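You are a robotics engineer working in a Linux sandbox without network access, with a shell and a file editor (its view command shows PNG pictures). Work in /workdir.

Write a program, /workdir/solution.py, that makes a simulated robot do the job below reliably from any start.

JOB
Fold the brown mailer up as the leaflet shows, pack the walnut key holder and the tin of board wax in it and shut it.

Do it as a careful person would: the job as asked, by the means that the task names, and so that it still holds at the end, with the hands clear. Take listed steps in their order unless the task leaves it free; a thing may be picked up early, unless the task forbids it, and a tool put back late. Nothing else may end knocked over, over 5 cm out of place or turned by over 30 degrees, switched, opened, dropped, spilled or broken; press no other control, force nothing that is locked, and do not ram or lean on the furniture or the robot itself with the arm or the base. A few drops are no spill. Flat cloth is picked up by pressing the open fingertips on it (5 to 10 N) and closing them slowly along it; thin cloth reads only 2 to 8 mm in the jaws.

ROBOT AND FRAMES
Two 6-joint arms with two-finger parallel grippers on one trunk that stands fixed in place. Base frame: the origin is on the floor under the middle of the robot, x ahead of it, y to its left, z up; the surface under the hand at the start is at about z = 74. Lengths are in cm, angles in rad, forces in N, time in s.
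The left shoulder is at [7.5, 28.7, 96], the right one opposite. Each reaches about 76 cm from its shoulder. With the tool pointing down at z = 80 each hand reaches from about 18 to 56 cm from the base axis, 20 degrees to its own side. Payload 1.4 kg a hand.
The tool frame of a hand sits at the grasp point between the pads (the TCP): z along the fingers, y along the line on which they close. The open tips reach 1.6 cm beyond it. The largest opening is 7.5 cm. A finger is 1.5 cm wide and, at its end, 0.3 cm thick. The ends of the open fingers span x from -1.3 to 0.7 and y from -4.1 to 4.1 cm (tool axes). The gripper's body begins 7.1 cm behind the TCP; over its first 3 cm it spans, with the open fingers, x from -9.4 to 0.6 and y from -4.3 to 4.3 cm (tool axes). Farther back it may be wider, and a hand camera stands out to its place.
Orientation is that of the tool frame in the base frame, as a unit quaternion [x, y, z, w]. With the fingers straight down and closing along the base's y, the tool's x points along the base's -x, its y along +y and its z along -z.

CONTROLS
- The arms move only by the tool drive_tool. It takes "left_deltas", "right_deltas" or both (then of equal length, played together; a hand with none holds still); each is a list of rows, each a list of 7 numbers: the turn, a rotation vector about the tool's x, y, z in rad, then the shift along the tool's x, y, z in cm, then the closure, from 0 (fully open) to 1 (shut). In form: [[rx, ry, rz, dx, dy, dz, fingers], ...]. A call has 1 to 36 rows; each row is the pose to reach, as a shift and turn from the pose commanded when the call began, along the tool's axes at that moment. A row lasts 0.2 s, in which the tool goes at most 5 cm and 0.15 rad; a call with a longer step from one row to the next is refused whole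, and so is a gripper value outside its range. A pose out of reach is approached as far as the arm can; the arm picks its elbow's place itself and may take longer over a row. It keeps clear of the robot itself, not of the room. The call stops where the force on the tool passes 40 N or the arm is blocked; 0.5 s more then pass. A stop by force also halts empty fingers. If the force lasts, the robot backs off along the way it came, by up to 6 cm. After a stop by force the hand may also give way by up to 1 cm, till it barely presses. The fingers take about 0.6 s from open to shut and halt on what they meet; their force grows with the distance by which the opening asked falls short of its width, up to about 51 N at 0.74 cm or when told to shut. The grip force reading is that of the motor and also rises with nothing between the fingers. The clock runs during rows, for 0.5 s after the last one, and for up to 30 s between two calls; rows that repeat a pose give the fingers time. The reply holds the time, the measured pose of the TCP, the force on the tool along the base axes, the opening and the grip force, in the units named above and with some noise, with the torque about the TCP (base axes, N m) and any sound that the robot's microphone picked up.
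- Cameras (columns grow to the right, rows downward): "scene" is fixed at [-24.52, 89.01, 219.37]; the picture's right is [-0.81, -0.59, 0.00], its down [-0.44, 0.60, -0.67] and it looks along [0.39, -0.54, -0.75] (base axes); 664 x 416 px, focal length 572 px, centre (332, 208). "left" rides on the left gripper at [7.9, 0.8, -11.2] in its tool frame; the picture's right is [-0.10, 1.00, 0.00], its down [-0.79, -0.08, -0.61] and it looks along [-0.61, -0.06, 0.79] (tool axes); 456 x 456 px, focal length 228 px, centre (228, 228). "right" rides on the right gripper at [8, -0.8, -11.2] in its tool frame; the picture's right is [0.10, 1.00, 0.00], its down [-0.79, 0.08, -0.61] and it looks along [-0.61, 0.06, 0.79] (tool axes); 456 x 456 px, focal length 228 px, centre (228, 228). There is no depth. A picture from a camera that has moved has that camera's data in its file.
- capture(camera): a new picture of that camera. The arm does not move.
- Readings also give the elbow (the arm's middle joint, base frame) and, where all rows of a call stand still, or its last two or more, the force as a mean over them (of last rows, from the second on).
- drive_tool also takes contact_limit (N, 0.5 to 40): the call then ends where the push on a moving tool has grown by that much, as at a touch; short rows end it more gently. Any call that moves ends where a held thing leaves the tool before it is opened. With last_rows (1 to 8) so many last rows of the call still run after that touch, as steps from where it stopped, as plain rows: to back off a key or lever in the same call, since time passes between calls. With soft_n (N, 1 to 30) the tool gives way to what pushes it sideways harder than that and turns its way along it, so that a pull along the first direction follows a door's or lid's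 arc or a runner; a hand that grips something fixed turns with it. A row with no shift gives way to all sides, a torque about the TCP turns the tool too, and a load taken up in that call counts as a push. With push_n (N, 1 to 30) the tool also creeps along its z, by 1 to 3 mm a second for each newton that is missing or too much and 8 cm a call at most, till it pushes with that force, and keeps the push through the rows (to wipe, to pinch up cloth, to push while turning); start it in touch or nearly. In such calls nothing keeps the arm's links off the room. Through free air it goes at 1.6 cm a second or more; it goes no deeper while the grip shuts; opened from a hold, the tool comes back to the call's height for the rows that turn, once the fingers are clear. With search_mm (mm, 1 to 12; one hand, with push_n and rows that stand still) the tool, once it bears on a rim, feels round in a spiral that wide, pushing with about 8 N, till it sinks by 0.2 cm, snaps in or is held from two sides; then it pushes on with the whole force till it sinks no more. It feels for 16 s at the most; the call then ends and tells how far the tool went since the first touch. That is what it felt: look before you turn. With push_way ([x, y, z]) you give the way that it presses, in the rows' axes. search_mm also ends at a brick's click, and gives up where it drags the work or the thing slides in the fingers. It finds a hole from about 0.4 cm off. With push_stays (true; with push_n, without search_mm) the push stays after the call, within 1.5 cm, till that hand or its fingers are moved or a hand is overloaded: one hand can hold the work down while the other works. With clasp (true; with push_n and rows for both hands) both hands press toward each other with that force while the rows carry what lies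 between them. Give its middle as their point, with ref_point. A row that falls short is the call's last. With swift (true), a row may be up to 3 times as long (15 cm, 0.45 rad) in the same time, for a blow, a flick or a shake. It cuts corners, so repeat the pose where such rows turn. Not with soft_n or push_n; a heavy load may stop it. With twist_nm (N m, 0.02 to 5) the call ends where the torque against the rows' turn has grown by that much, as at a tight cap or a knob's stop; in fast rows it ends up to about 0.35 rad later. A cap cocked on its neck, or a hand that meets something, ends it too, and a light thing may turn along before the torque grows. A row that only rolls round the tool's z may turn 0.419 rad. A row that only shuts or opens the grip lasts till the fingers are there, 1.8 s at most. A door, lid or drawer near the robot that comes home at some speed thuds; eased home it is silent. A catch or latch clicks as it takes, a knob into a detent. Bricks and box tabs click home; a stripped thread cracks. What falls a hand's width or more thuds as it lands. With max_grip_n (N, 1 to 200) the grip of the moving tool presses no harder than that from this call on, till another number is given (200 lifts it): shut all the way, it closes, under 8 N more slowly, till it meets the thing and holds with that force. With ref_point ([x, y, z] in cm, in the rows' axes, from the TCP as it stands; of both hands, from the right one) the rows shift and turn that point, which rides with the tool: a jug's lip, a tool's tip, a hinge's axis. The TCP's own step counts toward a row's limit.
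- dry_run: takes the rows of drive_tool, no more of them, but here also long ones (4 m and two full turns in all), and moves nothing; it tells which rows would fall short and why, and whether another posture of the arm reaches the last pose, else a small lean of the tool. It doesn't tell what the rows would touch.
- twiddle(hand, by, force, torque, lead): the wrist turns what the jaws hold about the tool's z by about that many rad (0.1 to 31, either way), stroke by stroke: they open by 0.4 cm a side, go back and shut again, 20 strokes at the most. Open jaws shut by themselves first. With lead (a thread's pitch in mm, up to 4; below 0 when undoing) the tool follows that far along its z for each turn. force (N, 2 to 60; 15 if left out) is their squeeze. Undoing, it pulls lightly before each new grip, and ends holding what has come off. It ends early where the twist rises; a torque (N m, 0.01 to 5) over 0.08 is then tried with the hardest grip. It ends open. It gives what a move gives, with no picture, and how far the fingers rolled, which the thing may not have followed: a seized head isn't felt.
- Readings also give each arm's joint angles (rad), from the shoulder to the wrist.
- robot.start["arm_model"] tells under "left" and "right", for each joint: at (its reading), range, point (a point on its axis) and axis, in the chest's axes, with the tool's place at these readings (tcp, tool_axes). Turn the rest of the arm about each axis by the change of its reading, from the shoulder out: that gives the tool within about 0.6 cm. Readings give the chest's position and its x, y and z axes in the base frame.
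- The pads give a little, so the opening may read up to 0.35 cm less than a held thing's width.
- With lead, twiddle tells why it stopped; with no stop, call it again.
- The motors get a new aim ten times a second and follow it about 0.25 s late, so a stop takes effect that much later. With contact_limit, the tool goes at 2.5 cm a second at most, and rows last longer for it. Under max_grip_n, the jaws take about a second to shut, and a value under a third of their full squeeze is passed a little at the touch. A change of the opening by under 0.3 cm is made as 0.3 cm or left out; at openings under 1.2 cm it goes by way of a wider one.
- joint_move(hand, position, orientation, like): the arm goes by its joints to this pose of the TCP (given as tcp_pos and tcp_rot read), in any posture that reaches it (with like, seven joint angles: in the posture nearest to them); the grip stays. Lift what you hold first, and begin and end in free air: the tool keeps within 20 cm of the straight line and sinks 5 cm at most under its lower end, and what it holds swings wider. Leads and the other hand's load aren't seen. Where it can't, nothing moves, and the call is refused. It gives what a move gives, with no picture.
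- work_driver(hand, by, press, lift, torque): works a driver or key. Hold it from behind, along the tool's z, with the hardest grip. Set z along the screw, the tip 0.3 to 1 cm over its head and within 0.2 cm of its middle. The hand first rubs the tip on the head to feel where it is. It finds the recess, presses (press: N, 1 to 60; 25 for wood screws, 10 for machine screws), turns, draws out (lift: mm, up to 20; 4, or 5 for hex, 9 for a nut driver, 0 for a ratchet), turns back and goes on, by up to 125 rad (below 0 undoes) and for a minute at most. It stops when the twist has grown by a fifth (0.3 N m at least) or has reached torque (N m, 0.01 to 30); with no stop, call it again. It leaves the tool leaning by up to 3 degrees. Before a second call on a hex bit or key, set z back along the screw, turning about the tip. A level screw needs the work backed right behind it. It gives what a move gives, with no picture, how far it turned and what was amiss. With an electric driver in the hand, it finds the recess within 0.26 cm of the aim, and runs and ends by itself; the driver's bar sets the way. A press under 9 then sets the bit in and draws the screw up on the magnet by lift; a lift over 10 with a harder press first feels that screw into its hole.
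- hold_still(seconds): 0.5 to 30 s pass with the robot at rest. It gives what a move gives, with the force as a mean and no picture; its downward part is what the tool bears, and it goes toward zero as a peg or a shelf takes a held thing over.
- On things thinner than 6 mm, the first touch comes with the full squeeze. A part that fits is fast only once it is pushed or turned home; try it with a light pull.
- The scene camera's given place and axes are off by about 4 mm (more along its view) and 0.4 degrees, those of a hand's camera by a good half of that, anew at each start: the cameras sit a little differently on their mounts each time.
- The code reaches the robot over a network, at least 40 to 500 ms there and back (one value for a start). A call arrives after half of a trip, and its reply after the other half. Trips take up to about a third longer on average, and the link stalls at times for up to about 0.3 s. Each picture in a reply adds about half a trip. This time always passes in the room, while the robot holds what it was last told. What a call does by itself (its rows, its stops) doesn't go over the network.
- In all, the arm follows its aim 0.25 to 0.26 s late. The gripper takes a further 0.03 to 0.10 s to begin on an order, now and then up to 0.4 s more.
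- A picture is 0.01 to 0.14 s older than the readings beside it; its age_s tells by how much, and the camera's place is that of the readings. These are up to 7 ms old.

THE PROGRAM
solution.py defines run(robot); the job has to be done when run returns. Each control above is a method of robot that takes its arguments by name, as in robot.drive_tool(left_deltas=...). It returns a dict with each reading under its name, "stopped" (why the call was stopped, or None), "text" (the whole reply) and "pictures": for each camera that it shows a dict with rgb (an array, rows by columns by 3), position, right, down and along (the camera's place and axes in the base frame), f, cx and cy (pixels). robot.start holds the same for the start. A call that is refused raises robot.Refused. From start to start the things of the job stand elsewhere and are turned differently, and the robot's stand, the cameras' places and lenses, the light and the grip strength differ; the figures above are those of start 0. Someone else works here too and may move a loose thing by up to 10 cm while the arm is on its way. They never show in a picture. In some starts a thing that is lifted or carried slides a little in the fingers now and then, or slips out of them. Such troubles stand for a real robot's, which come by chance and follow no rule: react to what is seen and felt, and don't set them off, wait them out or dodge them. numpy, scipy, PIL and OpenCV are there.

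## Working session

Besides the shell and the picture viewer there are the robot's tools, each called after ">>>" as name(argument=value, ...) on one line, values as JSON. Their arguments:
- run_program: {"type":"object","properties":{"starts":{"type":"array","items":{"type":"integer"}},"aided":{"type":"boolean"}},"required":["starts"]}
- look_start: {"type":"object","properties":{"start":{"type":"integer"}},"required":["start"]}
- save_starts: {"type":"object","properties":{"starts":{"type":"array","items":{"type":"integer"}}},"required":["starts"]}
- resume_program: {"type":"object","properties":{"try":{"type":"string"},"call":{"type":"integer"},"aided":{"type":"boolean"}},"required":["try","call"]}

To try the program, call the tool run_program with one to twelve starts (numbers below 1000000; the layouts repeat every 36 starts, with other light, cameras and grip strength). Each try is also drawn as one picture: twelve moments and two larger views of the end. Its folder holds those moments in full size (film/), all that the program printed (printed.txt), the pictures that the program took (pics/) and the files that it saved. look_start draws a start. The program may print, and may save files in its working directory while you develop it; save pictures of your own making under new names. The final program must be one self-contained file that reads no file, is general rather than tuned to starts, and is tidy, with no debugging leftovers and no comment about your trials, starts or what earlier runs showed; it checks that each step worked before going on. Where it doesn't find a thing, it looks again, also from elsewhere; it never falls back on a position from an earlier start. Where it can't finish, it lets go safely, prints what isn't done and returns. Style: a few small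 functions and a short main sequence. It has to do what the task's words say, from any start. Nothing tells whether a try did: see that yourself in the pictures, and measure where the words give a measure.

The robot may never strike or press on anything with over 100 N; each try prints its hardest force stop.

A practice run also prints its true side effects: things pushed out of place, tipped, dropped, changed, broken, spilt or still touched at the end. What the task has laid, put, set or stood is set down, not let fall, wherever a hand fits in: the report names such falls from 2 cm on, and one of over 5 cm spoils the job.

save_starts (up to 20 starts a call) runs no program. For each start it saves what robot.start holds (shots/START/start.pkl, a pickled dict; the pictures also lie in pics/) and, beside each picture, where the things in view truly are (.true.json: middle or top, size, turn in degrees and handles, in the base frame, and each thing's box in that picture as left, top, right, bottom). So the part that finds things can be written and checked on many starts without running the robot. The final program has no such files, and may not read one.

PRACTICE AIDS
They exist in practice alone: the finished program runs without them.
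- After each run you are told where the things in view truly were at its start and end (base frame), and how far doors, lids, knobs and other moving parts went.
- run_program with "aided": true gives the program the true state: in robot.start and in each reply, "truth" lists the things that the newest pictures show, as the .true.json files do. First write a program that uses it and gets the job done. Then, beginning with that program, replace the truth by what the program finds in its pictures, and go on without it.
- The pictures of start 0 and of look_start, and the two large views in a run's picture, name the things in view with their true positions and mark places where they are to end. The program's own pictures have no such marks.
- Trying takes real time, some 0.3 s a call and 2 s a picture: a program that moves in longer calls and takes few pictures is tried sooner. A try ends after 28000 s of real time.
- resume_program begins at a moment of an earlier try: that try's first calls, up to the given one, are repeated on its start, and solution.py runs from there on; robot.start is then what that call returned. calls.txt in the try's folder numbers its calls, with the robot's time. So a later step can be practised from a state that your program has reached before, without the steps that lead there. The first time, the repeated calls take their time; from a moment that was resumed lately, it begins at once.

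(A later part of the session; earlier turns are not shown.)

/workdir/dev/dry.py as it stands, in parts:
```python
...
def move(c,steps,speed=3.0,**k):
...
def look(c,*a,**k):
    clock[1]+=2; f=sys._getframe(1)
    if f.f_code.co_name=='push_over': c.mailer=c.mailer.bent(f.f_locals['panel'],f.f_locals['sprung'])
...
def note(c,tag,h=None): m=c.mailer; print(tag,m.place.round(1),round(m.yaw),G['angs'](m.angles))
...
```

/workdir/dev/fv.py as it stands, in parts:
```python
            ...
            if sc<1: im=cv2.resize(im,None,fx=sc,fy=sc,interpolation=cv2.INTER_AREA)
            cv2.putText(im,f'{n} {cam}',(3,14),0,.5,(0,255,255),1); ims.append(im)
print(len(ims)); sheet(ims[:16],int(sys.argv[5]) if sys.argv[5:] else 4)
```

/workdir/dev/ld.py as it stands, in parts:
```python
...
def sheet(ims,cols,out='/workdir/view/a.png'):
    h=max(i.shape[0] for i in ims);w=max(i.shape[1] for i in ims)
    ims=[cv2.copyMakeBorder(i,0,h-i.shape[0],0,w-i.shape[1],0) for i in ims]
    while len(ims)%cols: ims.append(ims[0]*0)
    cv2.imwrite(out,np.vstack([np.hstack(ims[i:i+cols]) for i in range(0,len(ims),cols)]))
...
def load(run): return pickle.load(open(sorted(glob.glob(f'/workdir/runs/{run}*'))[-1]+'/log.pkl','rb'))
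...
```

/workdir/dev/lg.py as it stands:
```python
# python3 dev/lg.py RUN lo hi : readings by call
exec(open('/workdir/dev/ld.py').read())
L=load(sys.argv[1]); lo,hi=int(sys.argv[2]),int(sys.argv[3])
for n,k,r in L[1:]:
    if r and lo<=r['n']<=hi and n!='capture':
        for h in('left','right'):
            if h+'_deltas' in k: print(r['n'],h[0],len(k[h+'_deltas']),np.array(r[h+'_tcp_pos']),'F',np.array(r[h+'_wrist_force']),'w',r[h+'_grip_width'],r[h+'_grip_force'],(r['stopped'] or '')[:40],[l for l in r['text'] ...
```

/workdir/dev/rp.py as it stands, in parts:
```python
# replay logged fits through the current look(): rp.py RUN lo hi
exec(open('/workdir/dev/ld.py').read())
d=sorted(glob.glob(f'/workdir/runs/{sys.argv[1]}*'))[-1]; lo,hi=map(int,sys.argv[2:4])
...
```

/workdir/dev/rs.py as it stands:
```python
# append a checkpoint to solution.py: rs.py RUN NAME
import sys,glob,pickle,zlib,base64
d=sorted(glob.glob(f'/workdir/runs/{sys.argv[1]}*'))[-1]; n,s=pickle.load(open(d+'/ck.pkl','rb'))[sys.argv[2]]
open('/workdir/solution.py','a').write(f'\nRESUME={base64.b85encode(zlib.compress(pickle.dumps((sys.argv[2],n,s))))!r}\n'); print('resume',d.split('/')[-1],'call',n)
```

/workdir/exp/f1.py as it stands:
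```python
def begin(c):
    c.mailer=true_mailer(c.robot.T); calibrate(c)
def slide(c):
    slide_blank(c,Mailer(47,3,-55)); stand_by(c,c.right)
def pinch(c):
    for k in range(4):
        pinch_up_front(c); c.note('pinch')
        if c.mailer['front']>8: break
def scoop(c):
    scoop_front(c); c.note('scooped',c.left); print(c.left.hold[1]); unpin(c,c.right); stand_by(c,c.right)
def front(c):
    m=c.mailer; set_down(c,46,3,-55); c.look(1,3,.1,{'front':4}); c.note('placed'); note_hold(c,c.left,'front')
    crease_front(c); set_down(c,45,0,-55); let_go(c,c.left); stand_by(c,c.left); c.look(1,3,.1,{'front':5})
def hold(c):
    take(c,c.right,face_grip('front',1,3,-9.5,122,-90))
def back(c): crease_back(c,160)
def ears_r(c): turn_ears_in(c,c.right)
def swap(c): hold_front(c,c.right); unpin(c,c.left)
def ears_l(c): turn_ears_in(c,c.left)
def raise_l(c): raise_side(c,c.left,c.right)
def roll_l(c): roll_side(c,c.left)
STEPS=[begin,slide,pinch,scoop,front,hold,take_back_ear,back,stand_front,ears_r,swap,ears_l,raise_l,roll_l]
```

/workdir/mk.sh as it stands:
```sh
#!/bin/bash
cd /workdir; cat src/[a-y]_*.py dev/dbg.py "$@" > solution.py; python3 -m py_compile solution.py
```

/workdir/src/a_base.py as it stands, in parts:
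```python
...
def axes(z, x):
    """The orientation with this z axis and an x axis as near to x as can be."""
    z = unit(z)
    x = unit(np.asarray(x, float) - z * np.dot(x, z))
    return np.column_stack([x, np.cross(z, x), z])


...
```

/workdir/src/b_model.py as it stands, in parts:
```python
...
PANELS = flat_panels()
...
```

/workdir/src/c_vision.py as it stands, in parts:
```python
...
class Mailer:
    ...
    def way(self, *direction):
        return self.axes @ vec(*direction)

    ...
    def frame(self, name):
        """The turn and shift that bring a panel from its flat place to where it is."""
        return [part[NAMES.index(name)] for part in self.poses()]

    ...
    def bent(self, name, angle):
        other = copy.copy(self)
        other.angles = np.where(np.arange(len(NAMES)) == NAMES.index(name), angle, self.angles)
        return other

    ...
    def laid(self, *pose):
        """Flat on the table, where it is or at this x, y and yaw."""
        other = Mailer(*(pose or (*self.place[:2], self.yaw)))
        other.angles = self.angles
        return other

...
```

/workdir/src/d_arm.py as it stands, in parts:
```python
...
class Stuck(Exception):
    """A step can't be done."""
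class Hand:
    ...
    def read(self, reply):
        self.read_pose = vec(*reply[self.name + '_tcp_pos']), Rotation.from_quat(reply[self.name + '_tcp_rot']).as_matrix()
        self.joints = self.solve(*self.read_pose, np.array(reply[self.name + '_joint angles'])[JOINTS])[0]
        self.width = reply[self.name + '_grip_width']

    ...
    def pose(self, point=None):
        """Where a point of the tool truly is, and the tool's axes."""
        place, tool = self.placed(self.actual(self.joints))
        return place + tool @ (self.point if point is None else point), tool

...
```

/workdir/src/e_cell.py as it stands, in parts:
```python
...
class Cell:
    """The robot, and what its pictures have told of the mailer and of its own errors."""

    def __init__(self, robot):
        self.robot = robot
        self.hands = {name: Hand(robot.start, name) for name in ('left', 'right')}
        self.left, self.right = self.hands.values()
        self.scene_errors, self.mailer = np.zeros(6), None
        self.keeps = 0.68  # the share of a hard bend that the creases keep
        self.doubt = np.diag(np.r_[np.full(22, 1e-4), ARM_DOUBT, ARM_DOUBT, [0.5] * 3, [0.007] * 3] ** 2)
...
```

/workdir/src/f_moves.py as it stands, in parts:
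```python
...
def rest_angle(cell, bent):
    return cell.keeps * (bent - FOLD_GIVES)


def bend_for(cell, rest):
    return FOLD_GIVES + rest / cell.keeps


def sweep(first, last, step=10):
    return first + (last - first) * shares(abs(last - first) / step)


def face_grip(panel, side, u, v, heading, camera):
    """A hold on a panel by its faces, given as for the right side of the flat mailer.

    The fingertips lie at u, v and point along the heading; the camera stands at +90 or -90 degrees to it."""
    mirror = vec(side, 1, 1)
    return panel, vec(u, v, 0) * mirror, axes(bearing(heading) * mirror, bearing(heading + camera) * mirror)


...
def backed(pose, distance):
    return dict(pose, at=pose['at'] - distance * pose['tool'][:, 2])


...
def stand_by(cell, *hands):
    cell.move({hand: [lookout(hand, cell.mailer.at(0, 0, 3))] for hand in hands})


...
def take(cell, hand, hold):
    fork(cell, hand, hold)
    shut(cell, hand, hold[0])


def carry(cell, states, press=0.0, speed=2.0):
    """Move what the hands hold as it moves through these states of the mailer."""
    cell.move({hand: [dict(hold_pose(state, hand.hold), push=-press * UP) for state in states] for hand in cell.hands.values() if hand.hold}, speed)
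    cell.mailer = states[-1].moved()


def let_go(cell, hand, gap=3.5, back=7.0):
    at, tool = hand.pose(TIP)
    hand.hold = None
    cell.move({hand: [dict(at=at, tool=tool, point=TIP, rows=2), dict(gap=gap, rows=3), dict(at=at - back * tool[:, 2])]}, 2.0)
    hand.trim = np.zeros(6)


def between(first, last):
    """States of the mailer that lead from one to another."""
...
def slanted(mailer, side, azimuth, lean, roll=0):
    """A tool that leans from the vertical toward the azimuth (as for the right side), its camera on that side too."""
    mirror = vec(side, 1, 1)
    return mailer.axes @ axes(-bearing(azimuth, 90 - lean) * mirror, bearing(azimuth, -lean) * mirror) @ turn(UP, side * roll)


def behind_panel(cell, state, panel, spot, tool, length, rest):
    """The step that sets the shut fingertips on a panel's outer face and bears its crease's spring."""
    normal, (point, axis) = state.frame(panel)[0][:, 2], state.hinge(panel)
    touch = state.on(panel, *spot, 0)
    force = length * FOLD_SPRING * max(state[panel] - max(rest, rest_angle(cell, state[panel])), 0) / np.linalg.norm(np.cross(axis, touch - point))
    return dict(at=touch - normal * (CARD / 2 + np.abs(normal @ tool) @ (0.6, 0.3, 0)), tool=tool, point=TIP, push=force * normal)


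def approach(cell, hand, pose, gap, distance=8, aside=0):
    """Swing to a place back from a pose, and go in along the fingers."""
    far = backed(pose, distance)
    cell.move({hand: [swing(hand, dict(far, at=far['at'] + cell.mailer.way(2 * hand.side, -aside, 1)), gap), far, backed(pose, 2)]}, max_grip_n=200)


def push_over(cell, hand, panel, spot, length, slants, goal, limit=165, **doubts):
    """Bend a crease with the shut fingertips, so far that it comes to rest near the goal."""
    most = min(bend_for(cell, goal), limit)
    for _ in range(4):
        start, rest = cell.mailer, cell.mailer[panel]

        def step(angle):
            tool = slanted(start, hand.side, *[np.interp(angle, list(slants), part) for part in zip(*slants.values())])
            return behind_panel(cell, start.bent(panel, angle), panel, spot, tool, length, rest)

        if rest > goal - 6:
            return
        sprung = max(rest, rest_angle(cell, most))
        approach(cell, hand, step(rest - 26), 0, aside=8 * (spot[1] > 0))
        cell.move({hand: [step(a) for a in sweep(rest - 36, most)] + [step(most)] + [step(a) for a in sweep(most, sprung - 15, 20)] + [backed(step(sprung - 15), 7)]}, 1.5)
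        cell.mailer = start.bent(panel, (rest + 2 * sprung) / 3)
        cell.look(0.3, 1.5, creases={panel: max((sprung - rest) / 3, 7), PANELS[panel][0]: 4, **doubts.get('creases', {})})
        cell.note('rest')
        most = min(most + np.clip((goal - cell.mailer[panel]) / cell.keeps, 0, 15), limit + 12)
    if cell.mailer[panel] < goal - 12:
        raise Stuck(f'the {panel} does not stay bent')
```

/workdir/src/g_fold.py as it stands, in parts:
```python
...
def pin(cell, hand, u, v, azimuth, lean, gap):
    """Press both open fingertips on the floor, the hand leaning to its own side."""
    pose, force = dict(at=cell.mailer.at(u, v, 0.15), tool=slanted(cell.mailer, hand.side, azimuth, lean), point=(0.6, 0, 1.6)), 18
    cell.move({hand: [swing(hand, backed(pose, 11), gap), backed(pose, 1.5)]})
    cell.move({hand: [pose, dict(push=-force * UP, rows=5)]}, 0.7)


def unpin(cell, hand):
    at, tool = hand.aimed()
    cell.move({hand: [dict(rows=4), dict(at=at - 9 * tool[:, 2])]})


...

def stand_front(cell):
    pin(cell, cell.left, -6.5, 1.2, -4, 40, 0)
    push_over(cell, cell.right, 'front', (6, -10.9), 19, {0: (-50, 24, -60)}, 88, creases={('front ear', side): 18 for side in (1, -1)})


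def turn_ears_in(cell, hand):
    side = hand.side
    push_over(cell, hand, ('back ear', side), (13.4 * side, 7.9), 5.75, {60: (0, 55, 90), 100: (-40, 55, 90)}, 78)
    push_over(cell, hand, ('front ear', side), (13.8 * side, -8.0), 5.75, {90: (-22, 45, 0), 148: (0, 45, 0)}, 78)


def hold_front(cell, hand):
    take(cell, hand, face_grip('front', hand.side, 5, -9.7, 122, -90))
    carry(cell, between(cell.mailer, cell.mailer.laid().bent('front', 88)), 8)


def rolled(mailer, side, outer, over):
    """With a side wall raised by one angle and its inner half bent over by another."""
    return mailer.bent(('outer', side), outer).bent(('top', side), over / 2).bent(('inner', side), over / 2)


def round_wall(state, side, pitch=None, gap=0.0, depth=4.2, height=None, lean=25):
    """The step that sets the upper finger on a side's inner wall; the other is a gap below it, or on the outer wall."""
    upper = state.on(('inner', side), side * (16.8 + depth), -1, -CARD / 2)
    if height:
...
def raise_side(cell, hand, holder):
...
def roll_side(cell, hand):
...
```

>>> resume_program(try="050_start9", call=100, aided=true)

```text
start 9: the program ran to its end; ended at 388 s after 103 calls; force stops 0; side effects: order box front is still touched; picture: runs/051_start9/film.png
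truly, at the start (base frame, cm): brown mailer middle [44.8, 1.3, 74.1], turned -76.0 degrees; walnut key holder middle [42.8, 35.0, 74.9], turned 156.0 degrees; brown mailer inside top [45.2, 1.4, 74.3], turned -76.0 degrees; tin of board wax middle [42.3, -29.7, 74.9], turned 151.0 degrees; brown mailer left front ear middle [33.3, 10.9, 74.1], turned to -0.0 degrees (shut 90.0, open 0.0); brown mailer right front ear middle [39.1, -12.6, 74.1], turned to -0.0 degrees (shut 90.0, open 0.0); brown mailer left outer wall middle [41.7, 13.9, 74.1], turned to -0.0 degrees (shut 90.0, open 0.0); brown mailer left wall top middle [40.9, 17.3, 74.1], turned to 0.0 degrees (shut 90.0, open 0.0); brown mailer left inner wall middle [40.1, 20.6, 74.1], turned to 0.0 degrees (shut 90.0, open 0.0); brown mailer front wall middle [36.1, -0.9, 74.1], turned to 0.0 degrees (shut 90.0, open 0.0); brown mailer right outer wall middle [48.0, -11.3, 74.1], turned to -0.0 degrees (shut 90.0, open 0.0); brown mailer right wall top middle [48.8, -14.7, 74.1], turned to 0.0 degrees (shut 90.0, open 0.0); brown mailer left back ear middle [50.6, 15.2, 74.1], turned to 0.0 degrees (shut 90.0, open 0.0); brown mailer right inner wall middle [49.6, -18.1, 74.1], turned to 0.0 degrees (shut 90.0, open 0.0); brown mailer back wall middle [53.6, 3.5, 74.1], turned to -0.0 degrees (shut 90.0, open 0.0); brown mailer right back ear middle [56.4, -8.3, 74.1], turned to 0.0 degrees (shut 90.0, open 0.0)
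truly, at the end (base frame, cm): brown mailer middle [42.4, 1.6, 74.1], turned -88.0 degrees; walnut key holder middle [42.8, 35.0, 74.9], turned 156.0 degrees; brown mailer inside top [42.8, 1.6, 74.3], turned -88.0 degrees; tin of board wax middle [42.3, -29.7, 74.9], turned 151.0 degrees; brown mailer right front ear middle [39.3, -8.5, 77.3], turned to 78.4 degrees (shut 90.0, open 0.0); brown mailer front wall middle [36.4, 1.4, 77.3], turned to 88.0 degrees (shut 90.0, open 0.0); brown mailer left inner wall middle [42.0, 13.5, 82.0], turned to 64.7 degrees (shut 90.0, open 0.0); brown mailer right outer wall middle [42.9, -11.4, 74.2], turned to 0.6 degrees (shut 90.0, open 0.0); brown mailer left front ear middle [38.7, 11.2, 77.3], turned to 85.2 degrees (shut 90.0, open 0.0); brown mailer right back ear middle [47.8, -8.4, 78.0], turned to 75.9 degrees (shut 90.0, open 0.0); brown mailer left wall top middle [41.9, 15.5, 79.4], turned to 16.1 degrees (shut 90.0, open 0.0); brown mailer left outer wall middle [42.0, 13.4, 76.6], turned to 51.3 degrees (shut 90.0, open 0.0); brown mailer back wall middle [49.8, 1.8, 77.0], turned to 62.7 degrees (shut 90.0, open 0.0); brown mailer left back ear middle [47.1, 11.8, 78.0], turned to 78.0 degrees (shut 90.0, open 0.0); brown mailer right inner wall middle [43.1, -18.3, 74.3], turned to -0.1 degrees (shut 90.0, open 0.0); brown mailer left lid wing middle [53.6, 13.0, 84.8], turned to -1.3 degrees (shut 90.0, open 0.0)
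truly, parts that move: brown mailer left front ear turns from 90 (shut) to 0 (open) degrees: -0 at the start, -19.1 to 100.3 on the way, 85.2 at the end; brown mailer right front ear turns from 90 (shut) to 0 (open) degrees: -0 at the start, -19.1 to 78.6 on the way, 78.4 at the end; brown mailer left outer wall turns from 90 (shut) to 0 (open) degrees: -0 at the start, -0 to 90.7 on the way, 51.3 at the end; brown mailer left wall top turns from 90 (shut) to 0 (open) degrees: 0 at the start, 0 to 39.8 on the way, 16.1 at the end; brown mailer left inner wall turns from 90 (shut) to 0 (open) degrees: 0 at the start, 0 to 110.4 on the way, 64.7 at the end; brown mailer front wall turns from 90 (shut) to 0 (open) degrees: 0 at the start, 0 to 88 on the way, 88 at the end; brown mailer right outer wall turns from 90 (shut) to 0 (open) degrees: -0 at the start, -0 to 8.9 on the way, 0.6 at the end; brown mailer right wall top turns from 90 (shut) to 0 (open) degrees: 0 at the start, -0.2 to 0.1 on the way, 0.1 at the end
t=88/74 back=59/60 Rfe=79/78 Rbe=75/76 Lfe=-3/-19
[160] rest: [41.8  2.1  0.2] -87 t0 true [42.2  1.9  0.1] -87 t0 q[235  23] front=88/88 back=59/60 Rfe=79/78 Rbe=75/76 Lfe=-3/-19 Lbe=66/70
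[165] rest: [41.8  2.1  0.2] -87 t0 true [42.2  1.9  0.1] -87 t0 q[245  41] front=88/88 back=57/57 Rfe=79/78 Rbe=75/76 Lfe=-4/-19 Lbe=78/78
[170] rest: [41.8  2.2  0.2] -87 t0 true [42.2  1.9  0.1] -87 t0 q[281  24] front=88/88 back=57/57 Rfe=79/78 Rbe=75/76 Lfe=58/73 Lbe=78/78
[175] rest: [41.8  2.2  0.2] -87 t0 true [42.2  1.9  0.1] -87 t0 q[281  18] front=88/88 back=57/57 Rfe=79/78 Rbe=75/76 Lfe=79/81 Lbe=78/78
[175] == ears_l: [41.8  2.2  0.2] -87 t0 true [42.2  1.9  0.1] -87 t0 q[281  18] front=88/88 back=57/57 Rfe=79/78 Rbe=75/76 Lfe=79/81 Lbe=78/78
[180] tilted: [41.8  1.9  1.7] -87 t9 true [42.2  1.7  1.7] -87 t9 q[370  34] front=88/88 back=57/57 Rfe=80/78 Rbe=76/76 Lfe=81/81 Lbe=77/78
[184] raised: [41.7  2.   0.2] -87 t0 true [42.2  1.8  0.2] -87 t0 q[125  18] front=88/88 back=57/58 Rfe=79/78 Rbe=75/76 Lfe=79/81 Lbe=79/78 Lo=18/17 | tip [-20.3  -0.8   3.9] F [-0. -1. -0.] w 0.0
[184] == raise_l: [41.7  2.   0.2] -87 t0 true [42.2  1.8  0.2] -87 t0 q[125  18] front=88/88 back=57/58 Rfe=79/78 Rbe=75/76 Lfe=79/81 Lbe=79/78 Lo=18/17
[187] rolling: [41.7  2.   0.2] -87 t0 true [42.2  1.8  0.1] -87 t0 q[125  18] front=88/88 back=57/58 Rfe=79/78 Rbe=75/76 Lfe=79/90 Lbe=79/95 Lo=90/90 Lt=28/40 Li=28/13 | tip [-8.5 -1.1  6.2] F [ 5.  2. -3.] w 6.97
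[190] rolling: [41.7  2.   0.2] -87 t0 true [42.3  1.7  0.1] -87 t0 q[125  18] front=88/88 back=57/59 Rfe=79/78 Rbe=75/76 Lfe=79/100 Lbe=79/95 Lo=90/91 Lt=55/27 Li=55/71 | tip [-7.5 -0.4  5.3] F [  6.   5. -13.] w 5.27
[193] rolling: [41.7  2.   0.2] -87 t0 true [42.3  1.7  0.1] -88 t0 q[125  18] front=88/88 back=57/61 Rfe=79/78 Rbe=75/76 Lfe=79/90 Lbe=79/90 Lo=90/90 Lt=80/13 Li=80/110 | tip [-8.  -0.2  4.8] F [  3.   6. -16.] w 3.5
[196] rolling: [41.7  2.   0.2] -87 t0 true [42.4  1.6  0.1] -88 t0 q[125  18] front=88/88 back=57/62 Rfe=79/78 Rbe=75/76 Lfe=79/90 Lbe=79/90 Lo=90/90 Lt=90/15 Li=90/110 | tip [-7.8 -0.1  5. ] F [-1.  3. -7.] w 3.33
[199] squeezed: [41.7  2.   0.2] -87 t0 true [42.4  1.6  0.1] -88 t0 q[125  18] front=88/88 back=57/62 Rfe=79/78 Rbe=75/76 Lfe=79/93 Lbe=79/91 Lo=90/90 Lt=90/14 Li=90/110 | tip [-7.8 -0.1  5. ] F [-1.  3. -7.] w 3.3
[203] == roll_l: [42.   1.8  0.2] -88 t0 true [42.4  1.6  0.1] -88 t0 q[281 126] front=88/88 back=61/63 Rfe=80/78 Rbe=74/76 Lfe=81/85 Lbe=79/78 Lo=78/51 Lt=91/16 Li=91/65
```

```bash
cd /workdir && head -12 runs/051_start9/printed.txt | cut -c1-200; cat > dev/pv.py <<'E'
# raw pictures by call number: pv.py RUN n n n ... [s=scale] [c=cols]
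exec(open('/workdir/dev/ld.py').read())
P={r['n']:(k['camera'],r) for n,k,r in load(sys.argv[1])[1:] if n=='capture'}; o=dict(s=1,c=3); ims=[]; ns=[]
for a in sys.argv[2:]:
    if '=' in a: o[a[0]]=float(a[2:])
    elif '-' in a: lo,hi=map(int,a.split('-')); ns+=[n for n in range(lo,hi+1) if n in P]
    else: ns.append(int(a))
for n in ns:
    cam,r=P[n]; im=(255*(r['pictures'][cam]['rgb'][:,:,::-1]/255.)**.8).astype(np.uint8)
    if cam=='scene': im=im[:,104:560]
    im=cv2.resize(im,None,fx=o['s'],fy=o['s'],interpolation=cv2.INTER_AREA); cv2.putText(im,f'{n} {cam}',(3,14),0,.5,(0,255,255),1); ims.append(im)
sheet(ims,int(o['c']))
E
python3 dev/pv.py 051 186-196 c=4 s=0.8
```

```text
[107] rest: [41.9  2.1  0.2] -87 t0 true [42.1  1.9  0.1] -87 t0 q[389 102] front=70/71 back=78/79 Rbe=-10/-26 Lfe=16/-6
[112] rest: [41.9  2.2  0.2] -87 t0 true [42.1  1.9  0.1] -87 t0 q[404 109] front=76/78 back=79/79 Lfe=-2/-10 Lbe=-4/-9
[117] rest: [41.9  2.2  0.2] -87 t0 true [42.1  1.9  0.1] -87 t0 q[425 109] front=78/82 back=79/79 Rfe=-13/-16 Lfe=-3/-16 Lbe=-4/-9
[122] rest: [41.9  2.2  0.3] -87 t0 true [42.2  1.9  0.1] -87 t0 q[437 107] front=81/84 back=79/79 Rfe=-16/-19 Lfe=0/-19 Lbe=-5/-9
[122] == stand_front: [41.9  2.2  0.3] -87 t0 true [42.2  1.9  0.1] -87 t0 q[437 107] front=81/84 back=79/79 Rfe=-16/-19 Lfe=0/-19 Lbe=-5/-9
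[128] rest: [41.9  2.1  0.2] -87 t0 true [42.2  1.9  0.1] -87 t0 q[541  58] front=84/84 back=68/67 Rfe=-18/-19 Rbe=63/67 Lfe=-2/-19
[133] rest: [41.9  2.1  0.2] -87 t0 true [42.2  1.9  0.1] -87 t0 q[253  74] front=84/84 back=60/59 Rfe=-18/-19 Rbe=76/76 Lfe=-2/-19
[139] rest: [41.8  2.2  0.2] -87 t0 true [42.2  1.9  0.1] -87 t0 q[486  89] front=75/75 back=60/59 Rfe=72/71 Rbe=76/76 Lfe=-2/-19
[143] rest: [41.9  2.2  0.2] -87 t0 true [42.2  1.9  0.1] -87 t0 q[253  69] front=74/74 back=60/59 Rfe=79/79 Rbe=76/76 Lfe=-3/-19
[143] == ears_r: [41.9  2.2  0.2] -87 t0 true [42.2  1.9  0.1] -87 t0 q[253  69] front=74/74 back=60/59 Rfe=79/79 Rbe=76/76 Lfe=-3/-19
[155] == swap: [41.8  2.2  0.2] -87 t0 true [42.2  1.9  0.1] -87 t0 q[366  71] front=88/74 back=59/60 Rfe=79/78 Rbe=75/76 Lfe=-3/-19
[160] rest: [41.8  2.1  0.2] -87 t0 true [42.2  1.9  0.1] -87 t0 q[235  23] front=88/88 back=59/60 Rfe=79/78 Rbe=75/76 Lfe=-3/-19 Lbe=66/70
```

View /workdir/view/a.png

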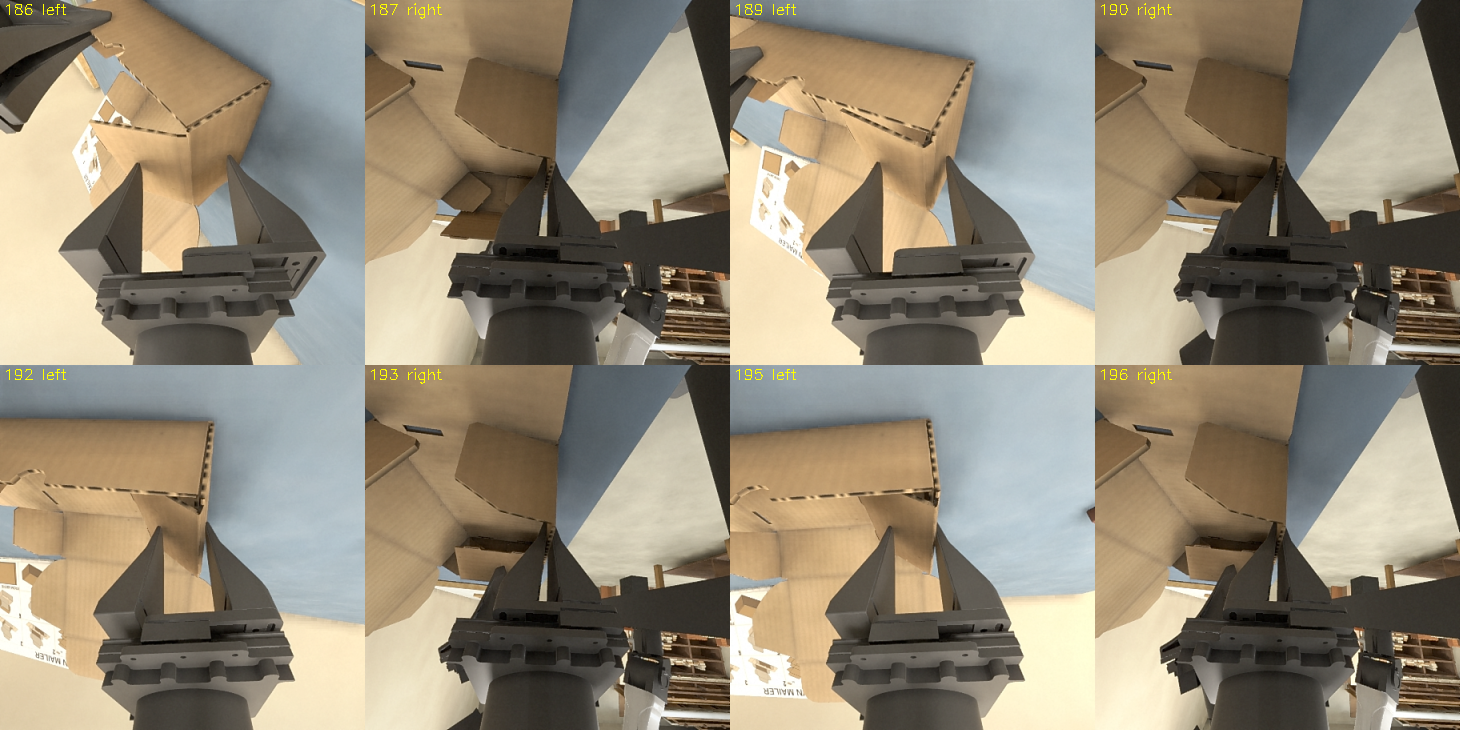

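```bash
cd /workdir && python3 - <<'E'
f=open('src/f_moves.py').read()
f=f[:f.index('def push_over')]+'''def push_over(cell, hand, panel, length, way, goal, limit=165, others={}):
    """Bend a crease with the shut fingertips, so far that it comes to rest near the goal.

    The way gives, for some angles of the crease, the spot to push on and the tool's slant, as for the right side."""
    most = min(bend_for(cell, goal), limit)
    for _ in range(4):
        start, rest = cell.mailer, cell.mailer[panel]

        def step(angle):
            u, v, *slant = [np.interp(angle, list(way), part) for part in zip(*way.values())]
            return behind_panel(cell, start.bent(panel, angle), panel, (hand.side * u, v), slanted(start, hand.side, *slant), length, rest)

        if rest > goal - 7:
            return
        sprung = max(rest, rest_angle(cell, most))
        approach(cell, hand, step(rest - 26), 0, aside=8 * (PANELS[panel][1][1] >= 0 and PANELS[panel][0] != 'front'))
        there, back = [step(a) for a in sweep(rest - 36, most)], [step(a) for a in sweep(most, sprung - 15, 20)]
        cell.move({hand: there + [dict(there[-1], rows=3)] + back + [backed(back[-1], 7)]}, 1.5)
        cell.mailer = start.bent(panel, (rest + 2 * sprung) / 3)
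        cell.look(0.3, 1.5, creases={PANELS[panel][0]: 7, panel: max((sprung - rest) / 3, 7), **others})
        cell.note('rest')
        most = min(most + np.clip((goal - cell.mailer[panel]) / cell.keeps, 0, 15), limit + 12)
    if cell.mailer[panel] < goal - 12:
        raise Stuck(f'the {panel} does not stay bent')
'''
open('src/f_moves.py','w').write(f)
g=open('src/g_fold.py').read()
a,b=g.index('def stand_front'),g.index('def rolled')
g=g[:a]+'''def stand_front(cell):
    pin(cell, cell.left, -6.5, 1.2, -4, 40, 0)
    push_over(cell, cell.right, 'front', 40, {0: (6, -10.9, -50, 24, -60)}, 91, others={('front ear', side): 18 for side in (1, -1)})


def turn_ears_in(cell, hand):
    push_over(cell, hand, ('back ear', hand.side), 8, {0: (13.4, 8.9, 0, 55, 90), 60: (13.4, 8.4, 0, 55, 90), 100: (13.4, 7.9, -40, 55, 90), 140: (13.4, 7.4, -40, 55, 90)}, 79)
    push_over(cell, hand, ('front ear', hand.side), 8, {0: (13.8, -8.6, -22, 45, 0), 90: (13.8, -8.2, -22, 45, 0), 148: (13.8, -7.8, 0, 45, 0)}, 79)


def hold_front(cell, hand):
    take(cell, hand, face_grip('front', hand.side, 5.5, -9.7, 128, -90))


def bear_down(cell, **creases):
    carry(cell, between(cell.mailer, cell.mailer.laid().bent('front', 88)), 8)


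def hold_back_ear(cell, hand):
    """Grip a back ear and press it on the floor, which stands the back wall upright."""
    take(cell, hand, face_grip(('back ear', hand.side), hand.side, 12.4, 8.7, -137, 90))


'''+g[b:]
open('src/g_fold.py','w').write(g)
x=open('exp/f1.py').read()
x=x[:x.index('def swap')]+'''def swap(c): hold_front(c,c.right); unpin(c,c.left); bear_down(c)
def ears_l(c): turn_ears_in(c,c.left)
def swap2(c): hold_front(c,c.left); let_go(c,c.right); bear_down(c)
def swap3(c):
    hold_back_ear(c,c.right); c.note('ear',c.right); m=c.mailer; carry(c,between(m,m.bent('back',90).bent(('back ear',1),88)),3); let_go(c,c.left); carry(c,[c.mailer.bent('back',92)],8); stand_by(c,c.left); c.look(.5,2,.1,{'front':4,'back':5})
def raise_l(c): raise_side(c,c.left,c.right)
def roll_l(c): roll_side(c,c.left)
STEPS=[begin,slide,pinch,scoop,front,hold,take_back_ear,back,stand_front,swap,ears_l,swap2,ears_r,swap3,raise_l,roll_l]
'''
open('exp/f1.py','w').write(x)
E
./mk.sh exp/f1.py; python3 dev/rs.py 050 back; python3 dev/dry.py 9 | grep '!!\|STUCK'
```

```text
resume 050_start9 call 100
   !! arms 0.4  stand_front:972 push_over:819
   !! l card 0.6 fing:Lfe ears_l:1126 turn_ears_in:977 push_over:819
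   !! r card 0.5 fing:Rfe ears_r:1124 turn_ears_in:977 push_over:819
   !! r card 0.1 fing:Rw swap3:1129 hold_back_ear:990 take:749 fork:744
   !! l table 0.5  raise_l:1130 raise_side:1020
   !! l card -0.7 fing:Li roll_l:1131 roll_side:1033
   !! l card -0.6 fing:Lt roll_l:1131 roll_side:1037
   !! l card -0.6 fing:Lt roll_l:1131 roll_side:1040 let_go:762
```

>>> resume_program(try="050_start9", call=100, aided=true)

```text
start 9: the program ran to its end; ended at 220 s after 25 calls; force stops 0; side effects: order box is still touched; picture: runs/052_start9/film.png
truly, at the start (base frame, cm): brown mailer middle [44.8, 1.3, 74.1], turned -76.0 degrees; walnut key holder middle [42.8, 35.0, 74.9], turned 156.0 degrees; brown mailer inside top [45.2, 1.4, 74.3], turned -76.0 degrees; tin of board wax middle [42.3, -29.7, 74.9], turned 151.0 degrees; brown mailer left front ear middle [33.3, 10.9, 74.1], turned to -0.0 degrees (shut 90.0, open 0.0); brown mailer right front ear middle [39.1, -12.6, 74.1], turned to -0.0 degrees (shut 90.0, open 0.0); brown mailer left outer wall middle [41.7, 13.9, 74.1], turned to -0.0 degrees (shut 90.0, open 0.0); brown mailer left wall top middle [40.9, 17.3, 74.1], turned to 0.0 degrees (shut 90.0, open 0.0); brown mailer left inner wall middle [40.1, 20.6, 74.1], turned to 0.0 degrees (shut 90.0, open 0.0); brown mailer front wall middle [36.1, -0.9, 74.1], turned to 0.0 degrees (shut 90.0, open 0.0); brown mailer right outer wall middle [48.0, -11.3, 74.1], turned to -0.0 degrees (shut 90.0, open 0.0); brown mailer right wall top middle [48.8, -14.7, 74.1], turned to 0.0 degrees (shut 90.0, open 0.0); brown mailer left back ear middle [50.6, 15.2, 74.1], turned to 0.0 degrees (shut 90.0, open 0.0); brown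 mailer right inner wall middle [49.6, -18.1, 74.1], turned to 0.0 degrees (shut 90.0, open 0.0); brown mailer back wall middle [53.6, 3.5, 74.1], turned to -0.0 degrees (shut 90.0, open 0.0); brown mailer right back ear middle [56.4, -8.3, 74.1], turned to 0.0 degrees (shut 90.0, open 0.0)
truly, at the end (base frame, cm): brown mailer middle [42.2, 1.9, 74.1], turned -87.0 degrees; walnut key holder middle [42.8, 35.0, 74.9], turned 156.0 degrees; brown mailer inside top [42.6, 1.9, 74.3], turned -87.0 degrees; tin of board wax middle [42.3, -29.7, 74.9], turned 151.0 degrees; brown mailer left outer wall middle [41.4, 14.9, 74.2], turned to 0.4 degrees (shut 90.0, open 0.0); brown mailer left back ear middle [48.4, 14.4, 77.0], turned to -9.0 degrees (shut 90.0, open 0.0); brown mailer back wall middle [48.7, 2.3, 77.3], turned to 78.7 degrees (shut 90.0, open 0.0); brown mailer left wall top middle [41.2, 18.4, 74.2], turned to 0.2 degrees (shut 90.0, open 0.0); brown mailer left front ear middle [33.6, 13.0, 76.9], turned to -38.0 degrees (shut 90.0, open 0.0); brown mailer front wall middle [35.8, 1.5, 77.2], turned to 81.2 degrees (shut 90.0, open 0.0); brown mailer right front ear middle [35.0, -10.1, 76.9], turned to -37.9 degrees (shut 90.0, open 0.0); brown mailer left inner wall middle [41.0, 21.8, 74.2], turned to 0.1 degrees (shut 90.0, open 0.0); brown mailer left lid wing middle [50.0, 13.4, 86.0], turned to -1.3 degrees (shut 90.0, open 0.0); brown mailer lid middle [50.6, 2.4, 85.9], turned to -1.4 degrees (shut 90.0, open 0.0); brown mailer right outer wall middle [43.0, -11.1, 74.2], turned to 0.2 degrees (shut 90.0, open 0.0); brown mailer right lid wing middle [51.3, -8.6, 86.0], turned to 0.1 degrees (shut 90.0, open 0.0)
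truly, parts that move: brown mailer left front ear turns from 90 (shut) to 0 (open) degrees: -0 at the start, -38 to -0 on the way, -38 at the end; brown mailer right front ear turns from 90 (shut) to 0 (open) degrees: -0 at the start, -37.9 to -0 on the way, -37.9 at the end; brown mailer left outer wall turns from 90 (shut) to 0 (open) degrees: -0 at the start, -0 to 0.4 on the way, 0.4 at the end; brown mailer left wall top turns from 90 (shut) to 0 (open) degrees: 0 at the start, 0 to 0.2 on the way, 0.2 at the end; brown mailer left inner wall turns from 90 (shut) to 0 (open) degrees: 0 at the start, 0 to 0.1 on the way, 0.1 at the end; brown mailer front wall turns from 90 (shut) to 0 (open) degrees: 0 at the start, 0 to 81.5 on the way, 81.2 at the end; brown mailer right outer wall turns from 90 (shut) to 0 (open) degrees: -0 at the start, -0 to 0.2 on the way, 0.2 at the end; brown mailer right wall top turns from 90 (shut) to 0 (open) degrees: 0 at the start, -0.2 to 0 on the way, -0.2 at the end
[107] rest: [41.9  2.2  0.2] -87 t0 true [42.2  1.9  0.1] -87 t0 q[405  96] front=65/66 back=79/79 Lfe=25/-5
[112] rest: [42.   2.2  0.2] -87 t0 true [42.2  1.9  0.1] -87 t0 q[430  92] front=65/66 back=79/79 Lfe=22/-5 Lbe=-5/-9
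[117] rest: [42.   2.2  0.3] -87 t0 true [42.2  1.9  0.1] -87 t0 q[478  92] front=81/82 back=79/79 Rfe=-34/-35 Lfe=-18/-35 Lbe=-4/-9
[122] rest: [42.   2.2  0.3] -87 t0 true [42.2  1.9  0.1] -87 t0 q[454  81] front=78/81 back=79/79 Rfe=-34/-38 Lfe=-24/-38 Lbe=-4/-9
STUCK the front does not stay bent ['stand_front:972', 'push_over:825']
[125] end: [42.   2.2  0.3] -87 t0 true [42.2  1.9  0.1] -87 t0 q[454  81] front=78/81 back=79/79 Rfe=-34/-38 Lfe=-24/-38 Lbe=-4/-9
```

```bash
cd /workdir && cat > dev/pr.sh <<'E'
#!/bin/bash
# head of the newest printed.txt, compact
sed -e 's/ t0 true.* t0 q/ q/' $(ls -d /workdir/runs/* | tail -1)/printed.txt | grep -v '== ' | head -${1:-14} | cut -c1-190
E
chmod +x dev/pr.sh; dev/pr.sh 8
```

```text
[107] rest: [41.9  2.2  0.2] -87 q[405  96] front=65/66 back=79/79 Lfe=25/-5
[112] rest: [42.   2.2  0.2] -87 q[430  92] front=65/66 back=79/79 Lfe=22/-5 Lbe=-5/-9
[117] rest: [42.   2.2  0.3] -87 q[478  92] front=81/82 back=79/79 Rfe=-34/-35 Lfe=-18/-35 Lbe=-4/-9
[122] rest: [42.   2.2  0.3] -87 q[454  81] front=78/81 back=79/79 Rfe=-34/-38 Lfe=-24/-38 Lbe=-4/-9
STUCK the front does not stay bent ['stand_front:972', 'push_over:825']
[125] end: [42.   2.2  0.3] -87 q[454  81] front=78/81 back=79/79 Rfe=-34/-38 Lfe=-24/-38 Lbe=-4/-9
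```

```bash
cd /workdir && python3 dev/tr.py 052 104 104 2 2>&1 | tail -20;  python3 dev/lg.py 052 100 122
```

```text
Traceback (most recent call last):
  File "/workdir/dev/tr.py", line 4, in <module>
    CK=pickle.load(open(d+'/ck.pkl','rb')); n0,b=max((v for v in CK.values() if v[0]<=lo),key=lambda v:v[0]); D=pickle.loads(b)
                                                 ~~~^^^^^^^^^^^^^^^^^^^^^^^^^^^^^^^^^^^^^^^^^^^^^^^^^^^^^^^^
ValueError: max() iterable argument is empty
101 l 11 [42.32  9.88 77.22] F [-2.2  1.8  0.4] w 0.0 40.0  []
102 l 10 [41.89  9.37 75.57] F [-2.4  1.5 19. ] w 0.0 40.2  []
103 r 11 [31.04 -5.4  79.97] F [-0.6 -1.5  1.1] w 0.0 35.7  []
104 r 35 [33.6  -6.1  87.65] F [ 0.   1.2 -2.1] w 0.0 36.1  []
108 r 7 [31.28 -5.12 80.44] F [-1.  -1.8  0.2] w 0.0 36.5  []
109 r 36 [34.92 -5.8  88.06] F [ 0.2 -0.1 -1.3] w 0.0 36.5  []
113 r 7 [31.29 -5.36 80.57] F [-1.2 -0.5  0.6] w 0.0 36.5  []
114 r 36 [34.95 -5.9  88.53] F [ 0.2  1.1 -0.6] w 0.0 36.1  []
118 r 7 [32.53 -5.36 81.69] F [-2.  -1.8  0.6] w 0.0 36.6  []
119 r 35 [33.85 -6.22 87.5 ] F [ 0.9  0.6 -1.5] w 0.0 36.2  []
```

```bash
cd /workdir && sed -i "s|^CK=pickle.load(open(d+'/ck.pkl','rb')); n0|CK=pickle.load(open(d+'/ck.pkl','rb')); CK.update({a+'0':b for a,b in pickle.load(open(sorted(glob.glob(f'/workdir/runs/{sys.argv[5]}*'))[-1]+'/ck.pkl','rb')).items() if b[0]<L[1][2]['n']} if sys.argv[5:] else {}); n0|" dev/tr.py && python3 dev/tr.py 052 104 104 2 050 | cut -c1-70
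```

```text
104 r 0 [  5.9 -10.6   3.2] [-0.27  0.32 -0.91] -1.3 palm:tuck
104 r 2 [ 5.5 -9.7  3.8] [-0.27  0.32 -0.91] -1.2 fing:tuck
104 r 4 [ 5.4 -8.1  5.1] [-0.28  0.34 -0.9 ] -1.2 fing:tuck
104 r 6 [ 5.3 -4.9  5.9] [-0.27  0.39 -0.88] -0.5 tip:lid
104 r 8 [ 5.4 -1.9  6.4] [-0.27  0.43 -0.86] 0.6 tip:lid
104 r 10 [ 5.9 -0.5  5.1] [-0.26  0.42 -0.87] 0.3 tip:lid
104 r 12 [ 6.6 -1.   2.3] [-0.24  0.35 -0.9 ] -0.6 tip:lid
104 r 14 [ 7.7 -3.1 -1.2] [-0.21  0.25 -0.95] -1.6 palm:lid
104 r 16 [ 7.7 -3.1 -1.2] [-0.21  0.25 -0.95] -1.6 palm:lid
104 r 18 [ 7.4 -2.6  0.9] [-0.21  0.3  -0.93] -1.5 palm:lid
104 r 20 [ 6.7 -1.2  3.8] [-0.23  0.38 -0.89] -0.4 tip:lid
104 r 22 [ 6.  -1.2  6. ] [-0.25  0.43 -0.86] 0.6 tip:lid
104 r 24 [ 5.3 -2.3  7.1] [-0.28  0.45 -0.85] 0.8 tip:lid
104 r 26 [ 5.3 -5.   6.5] [-0.28  0.41 -0.87] -0.4 tip:lid
104 r 28 [ 6.  -7.2  7.1] [-0.27  0.38 -0.89] -0.5 tip:lid
104 r 30 [ 6.8 -8.1  9.6] [-0.27  0.38 -0.89] -0.1 tip:lid
104 r 32 [ 7.2 -8.8 12.4] [-0.27  0.38 -0.88] 1.4 tip:tuck
104 r 34 [ 7.2 -8.8 12.4] [-0.27  0.38 -0.88] 1.4 tip:tuck
   got [ 7.4 -8.8 11.6] front=61 back=148 lid=-2 Rfe=-4 Rbe=-26 Lfe=-5
```

```bash
cd /workdir && python3 - <<'E'
f=open('src/f_moves.py').read()
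f=f.replace('''        cell.move({hand: there + [dict(there[-1], rows=3)] + back + [backed(back[-1], 7)]}, 1.5)
''','''        cell.move({hand: there}, 1.5)
        press_home(cell, hand, there[-1], start.bent(panel, most).frame(panel)[0][:, 2])
        cell.move({hand: back + [backed(back[-1], 7)]}, 1.5)
''')
f=f.replace('''def push_over(''','''def press_home(cell, hand, step, way, most=22):
    """Press harder till the fingertips have come as far along the way as the step asks."""
    for _ in range(3):
        miss = step['at'] - hand.pose()[0]
        print('    miss', cell.mailer.axes.T @ miss, miss @ way, cell.mailer.axes.T @ hand.push)
        if miss @ way < 0.25 or np.linalg.norm(hand.push) > most:
            break
        cell.move({hand: [dict(push=hand.push + 3.5 * miss * min(1, 2 / np.linalg.norm(miss)), rows=2)]})


def push_over(''')
open('src/f_moves.py','w').write(f)
g=open('src/g_fold.py').read()
g=g.replace("'front', 40, {0: (6, -10.9,","'front', 19, {0: (6, -10.5,").replace("hand.side), 8, {","hand.side), 6, {")
open('src/g_fold.py','w').write(g)
E
./mk.sh exp/f1.py; python3 dev/rs.py 050 back; python3 dev/dry.py 9 | grep '!!\|STUCK'
```

```text
resume 050_start9 call 100
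   !! arms 0.2  stand_front:984 push_over:829
   !! arms 0.2  stand_front:984 push_over:831
   !! l card 0.6 fing:Lfe ears_l:1138 turn_ears_in:989 push_over:829
   !! l card 0.7 fing:Lfe ears_l:1138 turn_ears_in:989 push_over:831
   !! r card 0.5 fing:Rfe ears_r:1136 turn_ears_in:989 push_over:829
   !! r card 0.6 fing:Rfe ears_r:1136 turn_ears_in:989 push_over:831
   !! r card 0.1 fing:Rw swap3:1141 hold_back_ear:1002 take:749 fork:744
   !! l table 0.5  raise_l:1142 raise_side:1032
   !! l card -0.7 fing:Li roll_l:1143 roll_side:1045
   !! l card -0.6 fing:Lt roll_l:1143 roll_side:1049
   !! l card -0.6 fing:Lt roll_l:1143 roll_side:1052 let_go:762
```

>>> resume_program(try="050_start9", call=100, aided=true)

```text
start 9: the program ran to its end; ended at 371 s after 104 calls; force stops 0; side effects: order box right back ear is still touched; order box left inner is still touched; order box lid is still touched; picture: runs/053_start9/film.png
truly, at the start (base frame, cm): brown mailer middle [44.8, 1.3, 74.1], turned -76.0 degrees; walnut key holder middle [42.8, 35.0, 74.9], turned 156.0 degrees; brown mailer inside top [45.2, 1.4, 74.3], turned -76.0 degrees; tin of board wax middle [42.3, -29.7, 74.9], turned 151.0 degrees; brown mailer left front ear middle [33.3, 10.9, 74.1], turned to -0.0 degrees (shut 90.0, open 0.0); brown mailer right front ear middle [39.1, -12.6, 74.1], turned to -0.0 degrees (shut 90.0, open 0.0); brown mailer left outer wall middle [41.7, 13.9, 74.1], turned to -0.0 degrees (shut 90.0, open 0.0); brown mailer left wall top middle [40.9, 17.3, 74.1], turned to 0.0 degrees (shut 90.0, open 0.0); brown mailer left inner wall middle [40.1, 20.6, 74.1], turned to 0.0 degrees (shut 90.0, open 0.0); brown mailer front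 wall middle [36.1, -0.9, 74.1], turned to 0.0 degrees (shut 90.0, open 0.0); brown mailer right outer wall middle [48.0, -11.3, 74.1], turned to -0.0 degrees (shut 90.0, open 0.0); brown mailer right wall top middle [48.8, -14.7, 74.1], turned to 0.0 degrees (shut 90.0, open 0.0); brown mailer left back ear middle [50.6, 15.2, 74.1], turned to 0.0 degrees (shut 90.0, open 0.0); brown mailer right inner wall middle [49.6, -18.1, 74.1], turned to 0.0 degrees (shut 90.0, open 0.0); brown mailer back wall middle [53.6, 3.5, 74.1], turned to -0.0 degrees (shut 90.0, open 0.0); brown mailer right back ear middle [56.4, -8.3, 74.1], turned to 0.0 degrees (shut 90.0, open 0.0)
truly, at the end (base frame, cm): brown mailer middle [43.2, 2.0, 74.2], turned -88.0 degrees; walnut key holder middle [42.8, 35.0, 74.9], turned 156.0 degrees; tin of board wax middle [42.3, -29.7, 74.9], turned 151.0 degrees; brown mailer left wall top middle [42.9, 11.5, 80.5], turned to 95.0 degrees (shut 90.0, open 0.0); brown mailer right back ear middle [46.7, -7.5, 77.2], turned to 87.6 degrees (shut 90.0, open 0.0); brown mailer left outer wall middle [42.9, 11.8, 77.4], turned to 89.7 degrees (shut 90.0, open 0.0); brown mailer left inner wall middle [43.0, 8.9, 78.3], turned to 38.6 degrees (shut 90.0, open 0.0); brown mailer left front ear middle [39.4, 11.4, 77.4], turned to 89.5 degrees (shut 90.0, open 0.0); brown mailer right front ear middle [39.9, -8.2, 77.4], turned to 76.8 degrees (shut 90.0, open 0.0); brown mailer right outer wall middle [43.6, -11.0, 74.3], turned to 0.5 degrees (shut 90.0, open 0.0); brown mailer right wall top middle [43.7, -14.5, 74.3], turned to 0.1 degrees (shut 90.0, open 0.0); brown mailer left lid wing middle [48.7, 13.2, 86.4], turned to 0.7 degrees (shut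 90.0, open 0.0); brown mailer right lid wing middle [49.3, -8.9, 86.4], turned to 0.1 degrees (shut 90.0, open 0.0); brown mailer back wall middle [49.0, 2.2, 77.4], turned to 91.1 degrees (shut 90.0, open 0.0); brown mailer right inner wall middle [43.7, -17.9, 74.3], turned to -0.1 degrees (shut 90.0, open 0.0); brown mailer front wall middle [37.0, 1.8, 77.3], turned to 85.3 degrees (shut 90.0, open 0.0)
truly, parts that move: brown mailer left front ear turns from 90 (shut) to 0 (open) degrees: -0 at the start, -78.9 to 147.5 on the way, 89.5 at the end; brown mailer right front ear turns from 90 (shut) to 0 (open) degrees: -0 at the start, -78.9 to 146.9 on the way, 76.8 at the end; brown mailer left outer wall turns from 90 (shut) to 0 (open) degrees: -0 at the start, -0 to 90.4 on the way, 89.7 at the end; brown mailer left wall top turns from 90 (shut) to 0 (open) degrees: 0 at the start, 0 to 95 on the way, 95 at the end; brown mailer left inner wall turns from 90 (shut) to 0 (open) degrees: 0 at the start, 0 to 39.3 on the way, 38.6 at the end; brown mailer front wall turns from 90 (shut) to 0 (open) degrees: 0 at the start, 0 to 161.5 on the way, 85.3 at the end; brown mailer right outer wall turns from 90 (shut) to 0 (open) degrees: -0 at the start, -0 to 8.9 on the way, 0.5 at the end; brown mailer right wall top turns from 90 (shut) to 0 (open) degrees: 0 at the start, -0.2 to 0.1 on the way, 0.1 at the end
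42/-42 Lfe=77/77 Lbe=85/84
[157] == swap2: [42.   2.2  0.2] -87 t0 true [42.3  1.9  0.1] -87 t0 q[452  55] front=88/88 back=62/62 Rfe=-42/-42 Lfe=76/77 Lbe=84/84
    miss [0.06 0.14 0.29] -0.04570604291843619 [-1.02  1.26 -0.68]
[162] rest: [42.1  2.   0.2] -87 t0 true [42.3  1.9  0.2] -87 t0 q[216  35] front=88/88 back=66/66 Rfe=-42/-42 Rbe=68/76 Lfe=77/77 Lbe=83/84
    miss [-0.14 -0.26 -0.1 ] -0.13342767239730913 [-0.67  1.63 -0.73]
[167] rest: [42.1  1.9  0.2] -87 t0 true [42.3  1.9  0.2] -87 t0 q[215  29] front=88/88 back=62/62 Rfe=-42/-42 Rbe=79/83 Lfe=77/77 Lbe=83/84
    miss [ 0.12  0.45 -0.02] -0.43706410465887946 [-0.93 -1.29 -0.04]
[172] rest: [42.1  2.   0.2] -87 t0 true [42.3  1.9  0.2] -87 t0 q[265  26] front=88/88 back=62/62 Rfe=77/77 Rbe=79/83 Lfe=77/77 Lbe=83/84
[172] == ears_r: [42.1  2.   0.2] -87 t0 true [42.3  1.9  0.2] -87 t0 q[265  26] front=88/88 back=62/62 Rfe=77/77 Rbe=79/83 Lfe=77/77 Lbe=83/84
[180] ear: [42.   2.2  0.2] -87 t0 true [42.3  1.9  0.2] -87 t0 q[123  21] front=88/88 back=62/62 Rfe=77/77 Rbe=80/80 Lfe=76/77 Lbe=83/84 | tip [9.9 4.9 3.9] F [-0.  0. -1.] w 0.2
[186] == swap3: [42.   2.4  0.3] -87 t0 true [42.3  1.9  0.2] -87 t0 q[280  10] front=88/87 back=92/92 Rfe=77/77 Rbe=88/88 Lfe=76/77 Lbe=83/84
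[190] tilted: [42.6  2.2  1.6] -88 t8 true [42.9  2.   1.6] -89 t8 q[137  15] front=88/87 back=92/92 Rfe=77/77 Rbe=88/86 Lfe=76/77 Lbe=83/84
[194] raised: [42.6  2.6  0.3] -88 t0 true [43.   2.2  0.2] -89 t0 q[131   7] front=88/87 back=92/91 Rfe=77/77 Rbe=88/86 Lfe=76/77 Lbe=83/84 Lo=16/16 | tip [-19.9  -2.3   3.6] F [-1. -1.  0.] w 0.0
[194] == raise_l: [42.6  2.6  0.3] -88 t0 true [43.   2.2  0.2] -89 t0 q[131   7] front=88/87 back=92/91 Rfe=77/77 Rbe=88/86 Lfe=76/77 Lbe=83/84 Lo=16/16
[197] rolling: [42.6  2.6  0.3] -88 t0 true [42.4  1.7  0.2] -85 t0 q[131   7] front=88/87 back=92/91 Rfe=77/77 Rbe=88/91 Lfe=76/90 Lbe=83/90 Lo=90/90 Lt=28/32 Li=28/13 | tip [-8.5 -0.9  6.3] F [ 4.  1. -3.] w 6.97
[200] rolling: [42.6  2.6  0.3] -88 t0 true [42.4  1.7  0.2] -85 t0 q[131   7] front=88/87 back=92/91 Rfe=77/77 Rbe=88/91 Lfe=76/90 Lbe=83/90 Lo=90/90 Lt=55/80 Li=55/12 | tip [-7.1  0.1  5.2] F [ 2.  2. -6.] w 5.27
STUCK stopped in row 6 (left hand): the held thing left the tool; the commanded pose is now the measured one ['roll_l:1143', 'roll_side:1045', 'move:549']
[204] end: [42.6  2.6  0.3] -88 t0 true [43.2  2.   0.2] -88 t1 q[131   7] front=88/85 back=92/91 Rfe=77/77 Rbe=88/88 Lfe=76/90 Lbe=83/90 Lo=90/90 Lt=55/95 Li=55/39
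```

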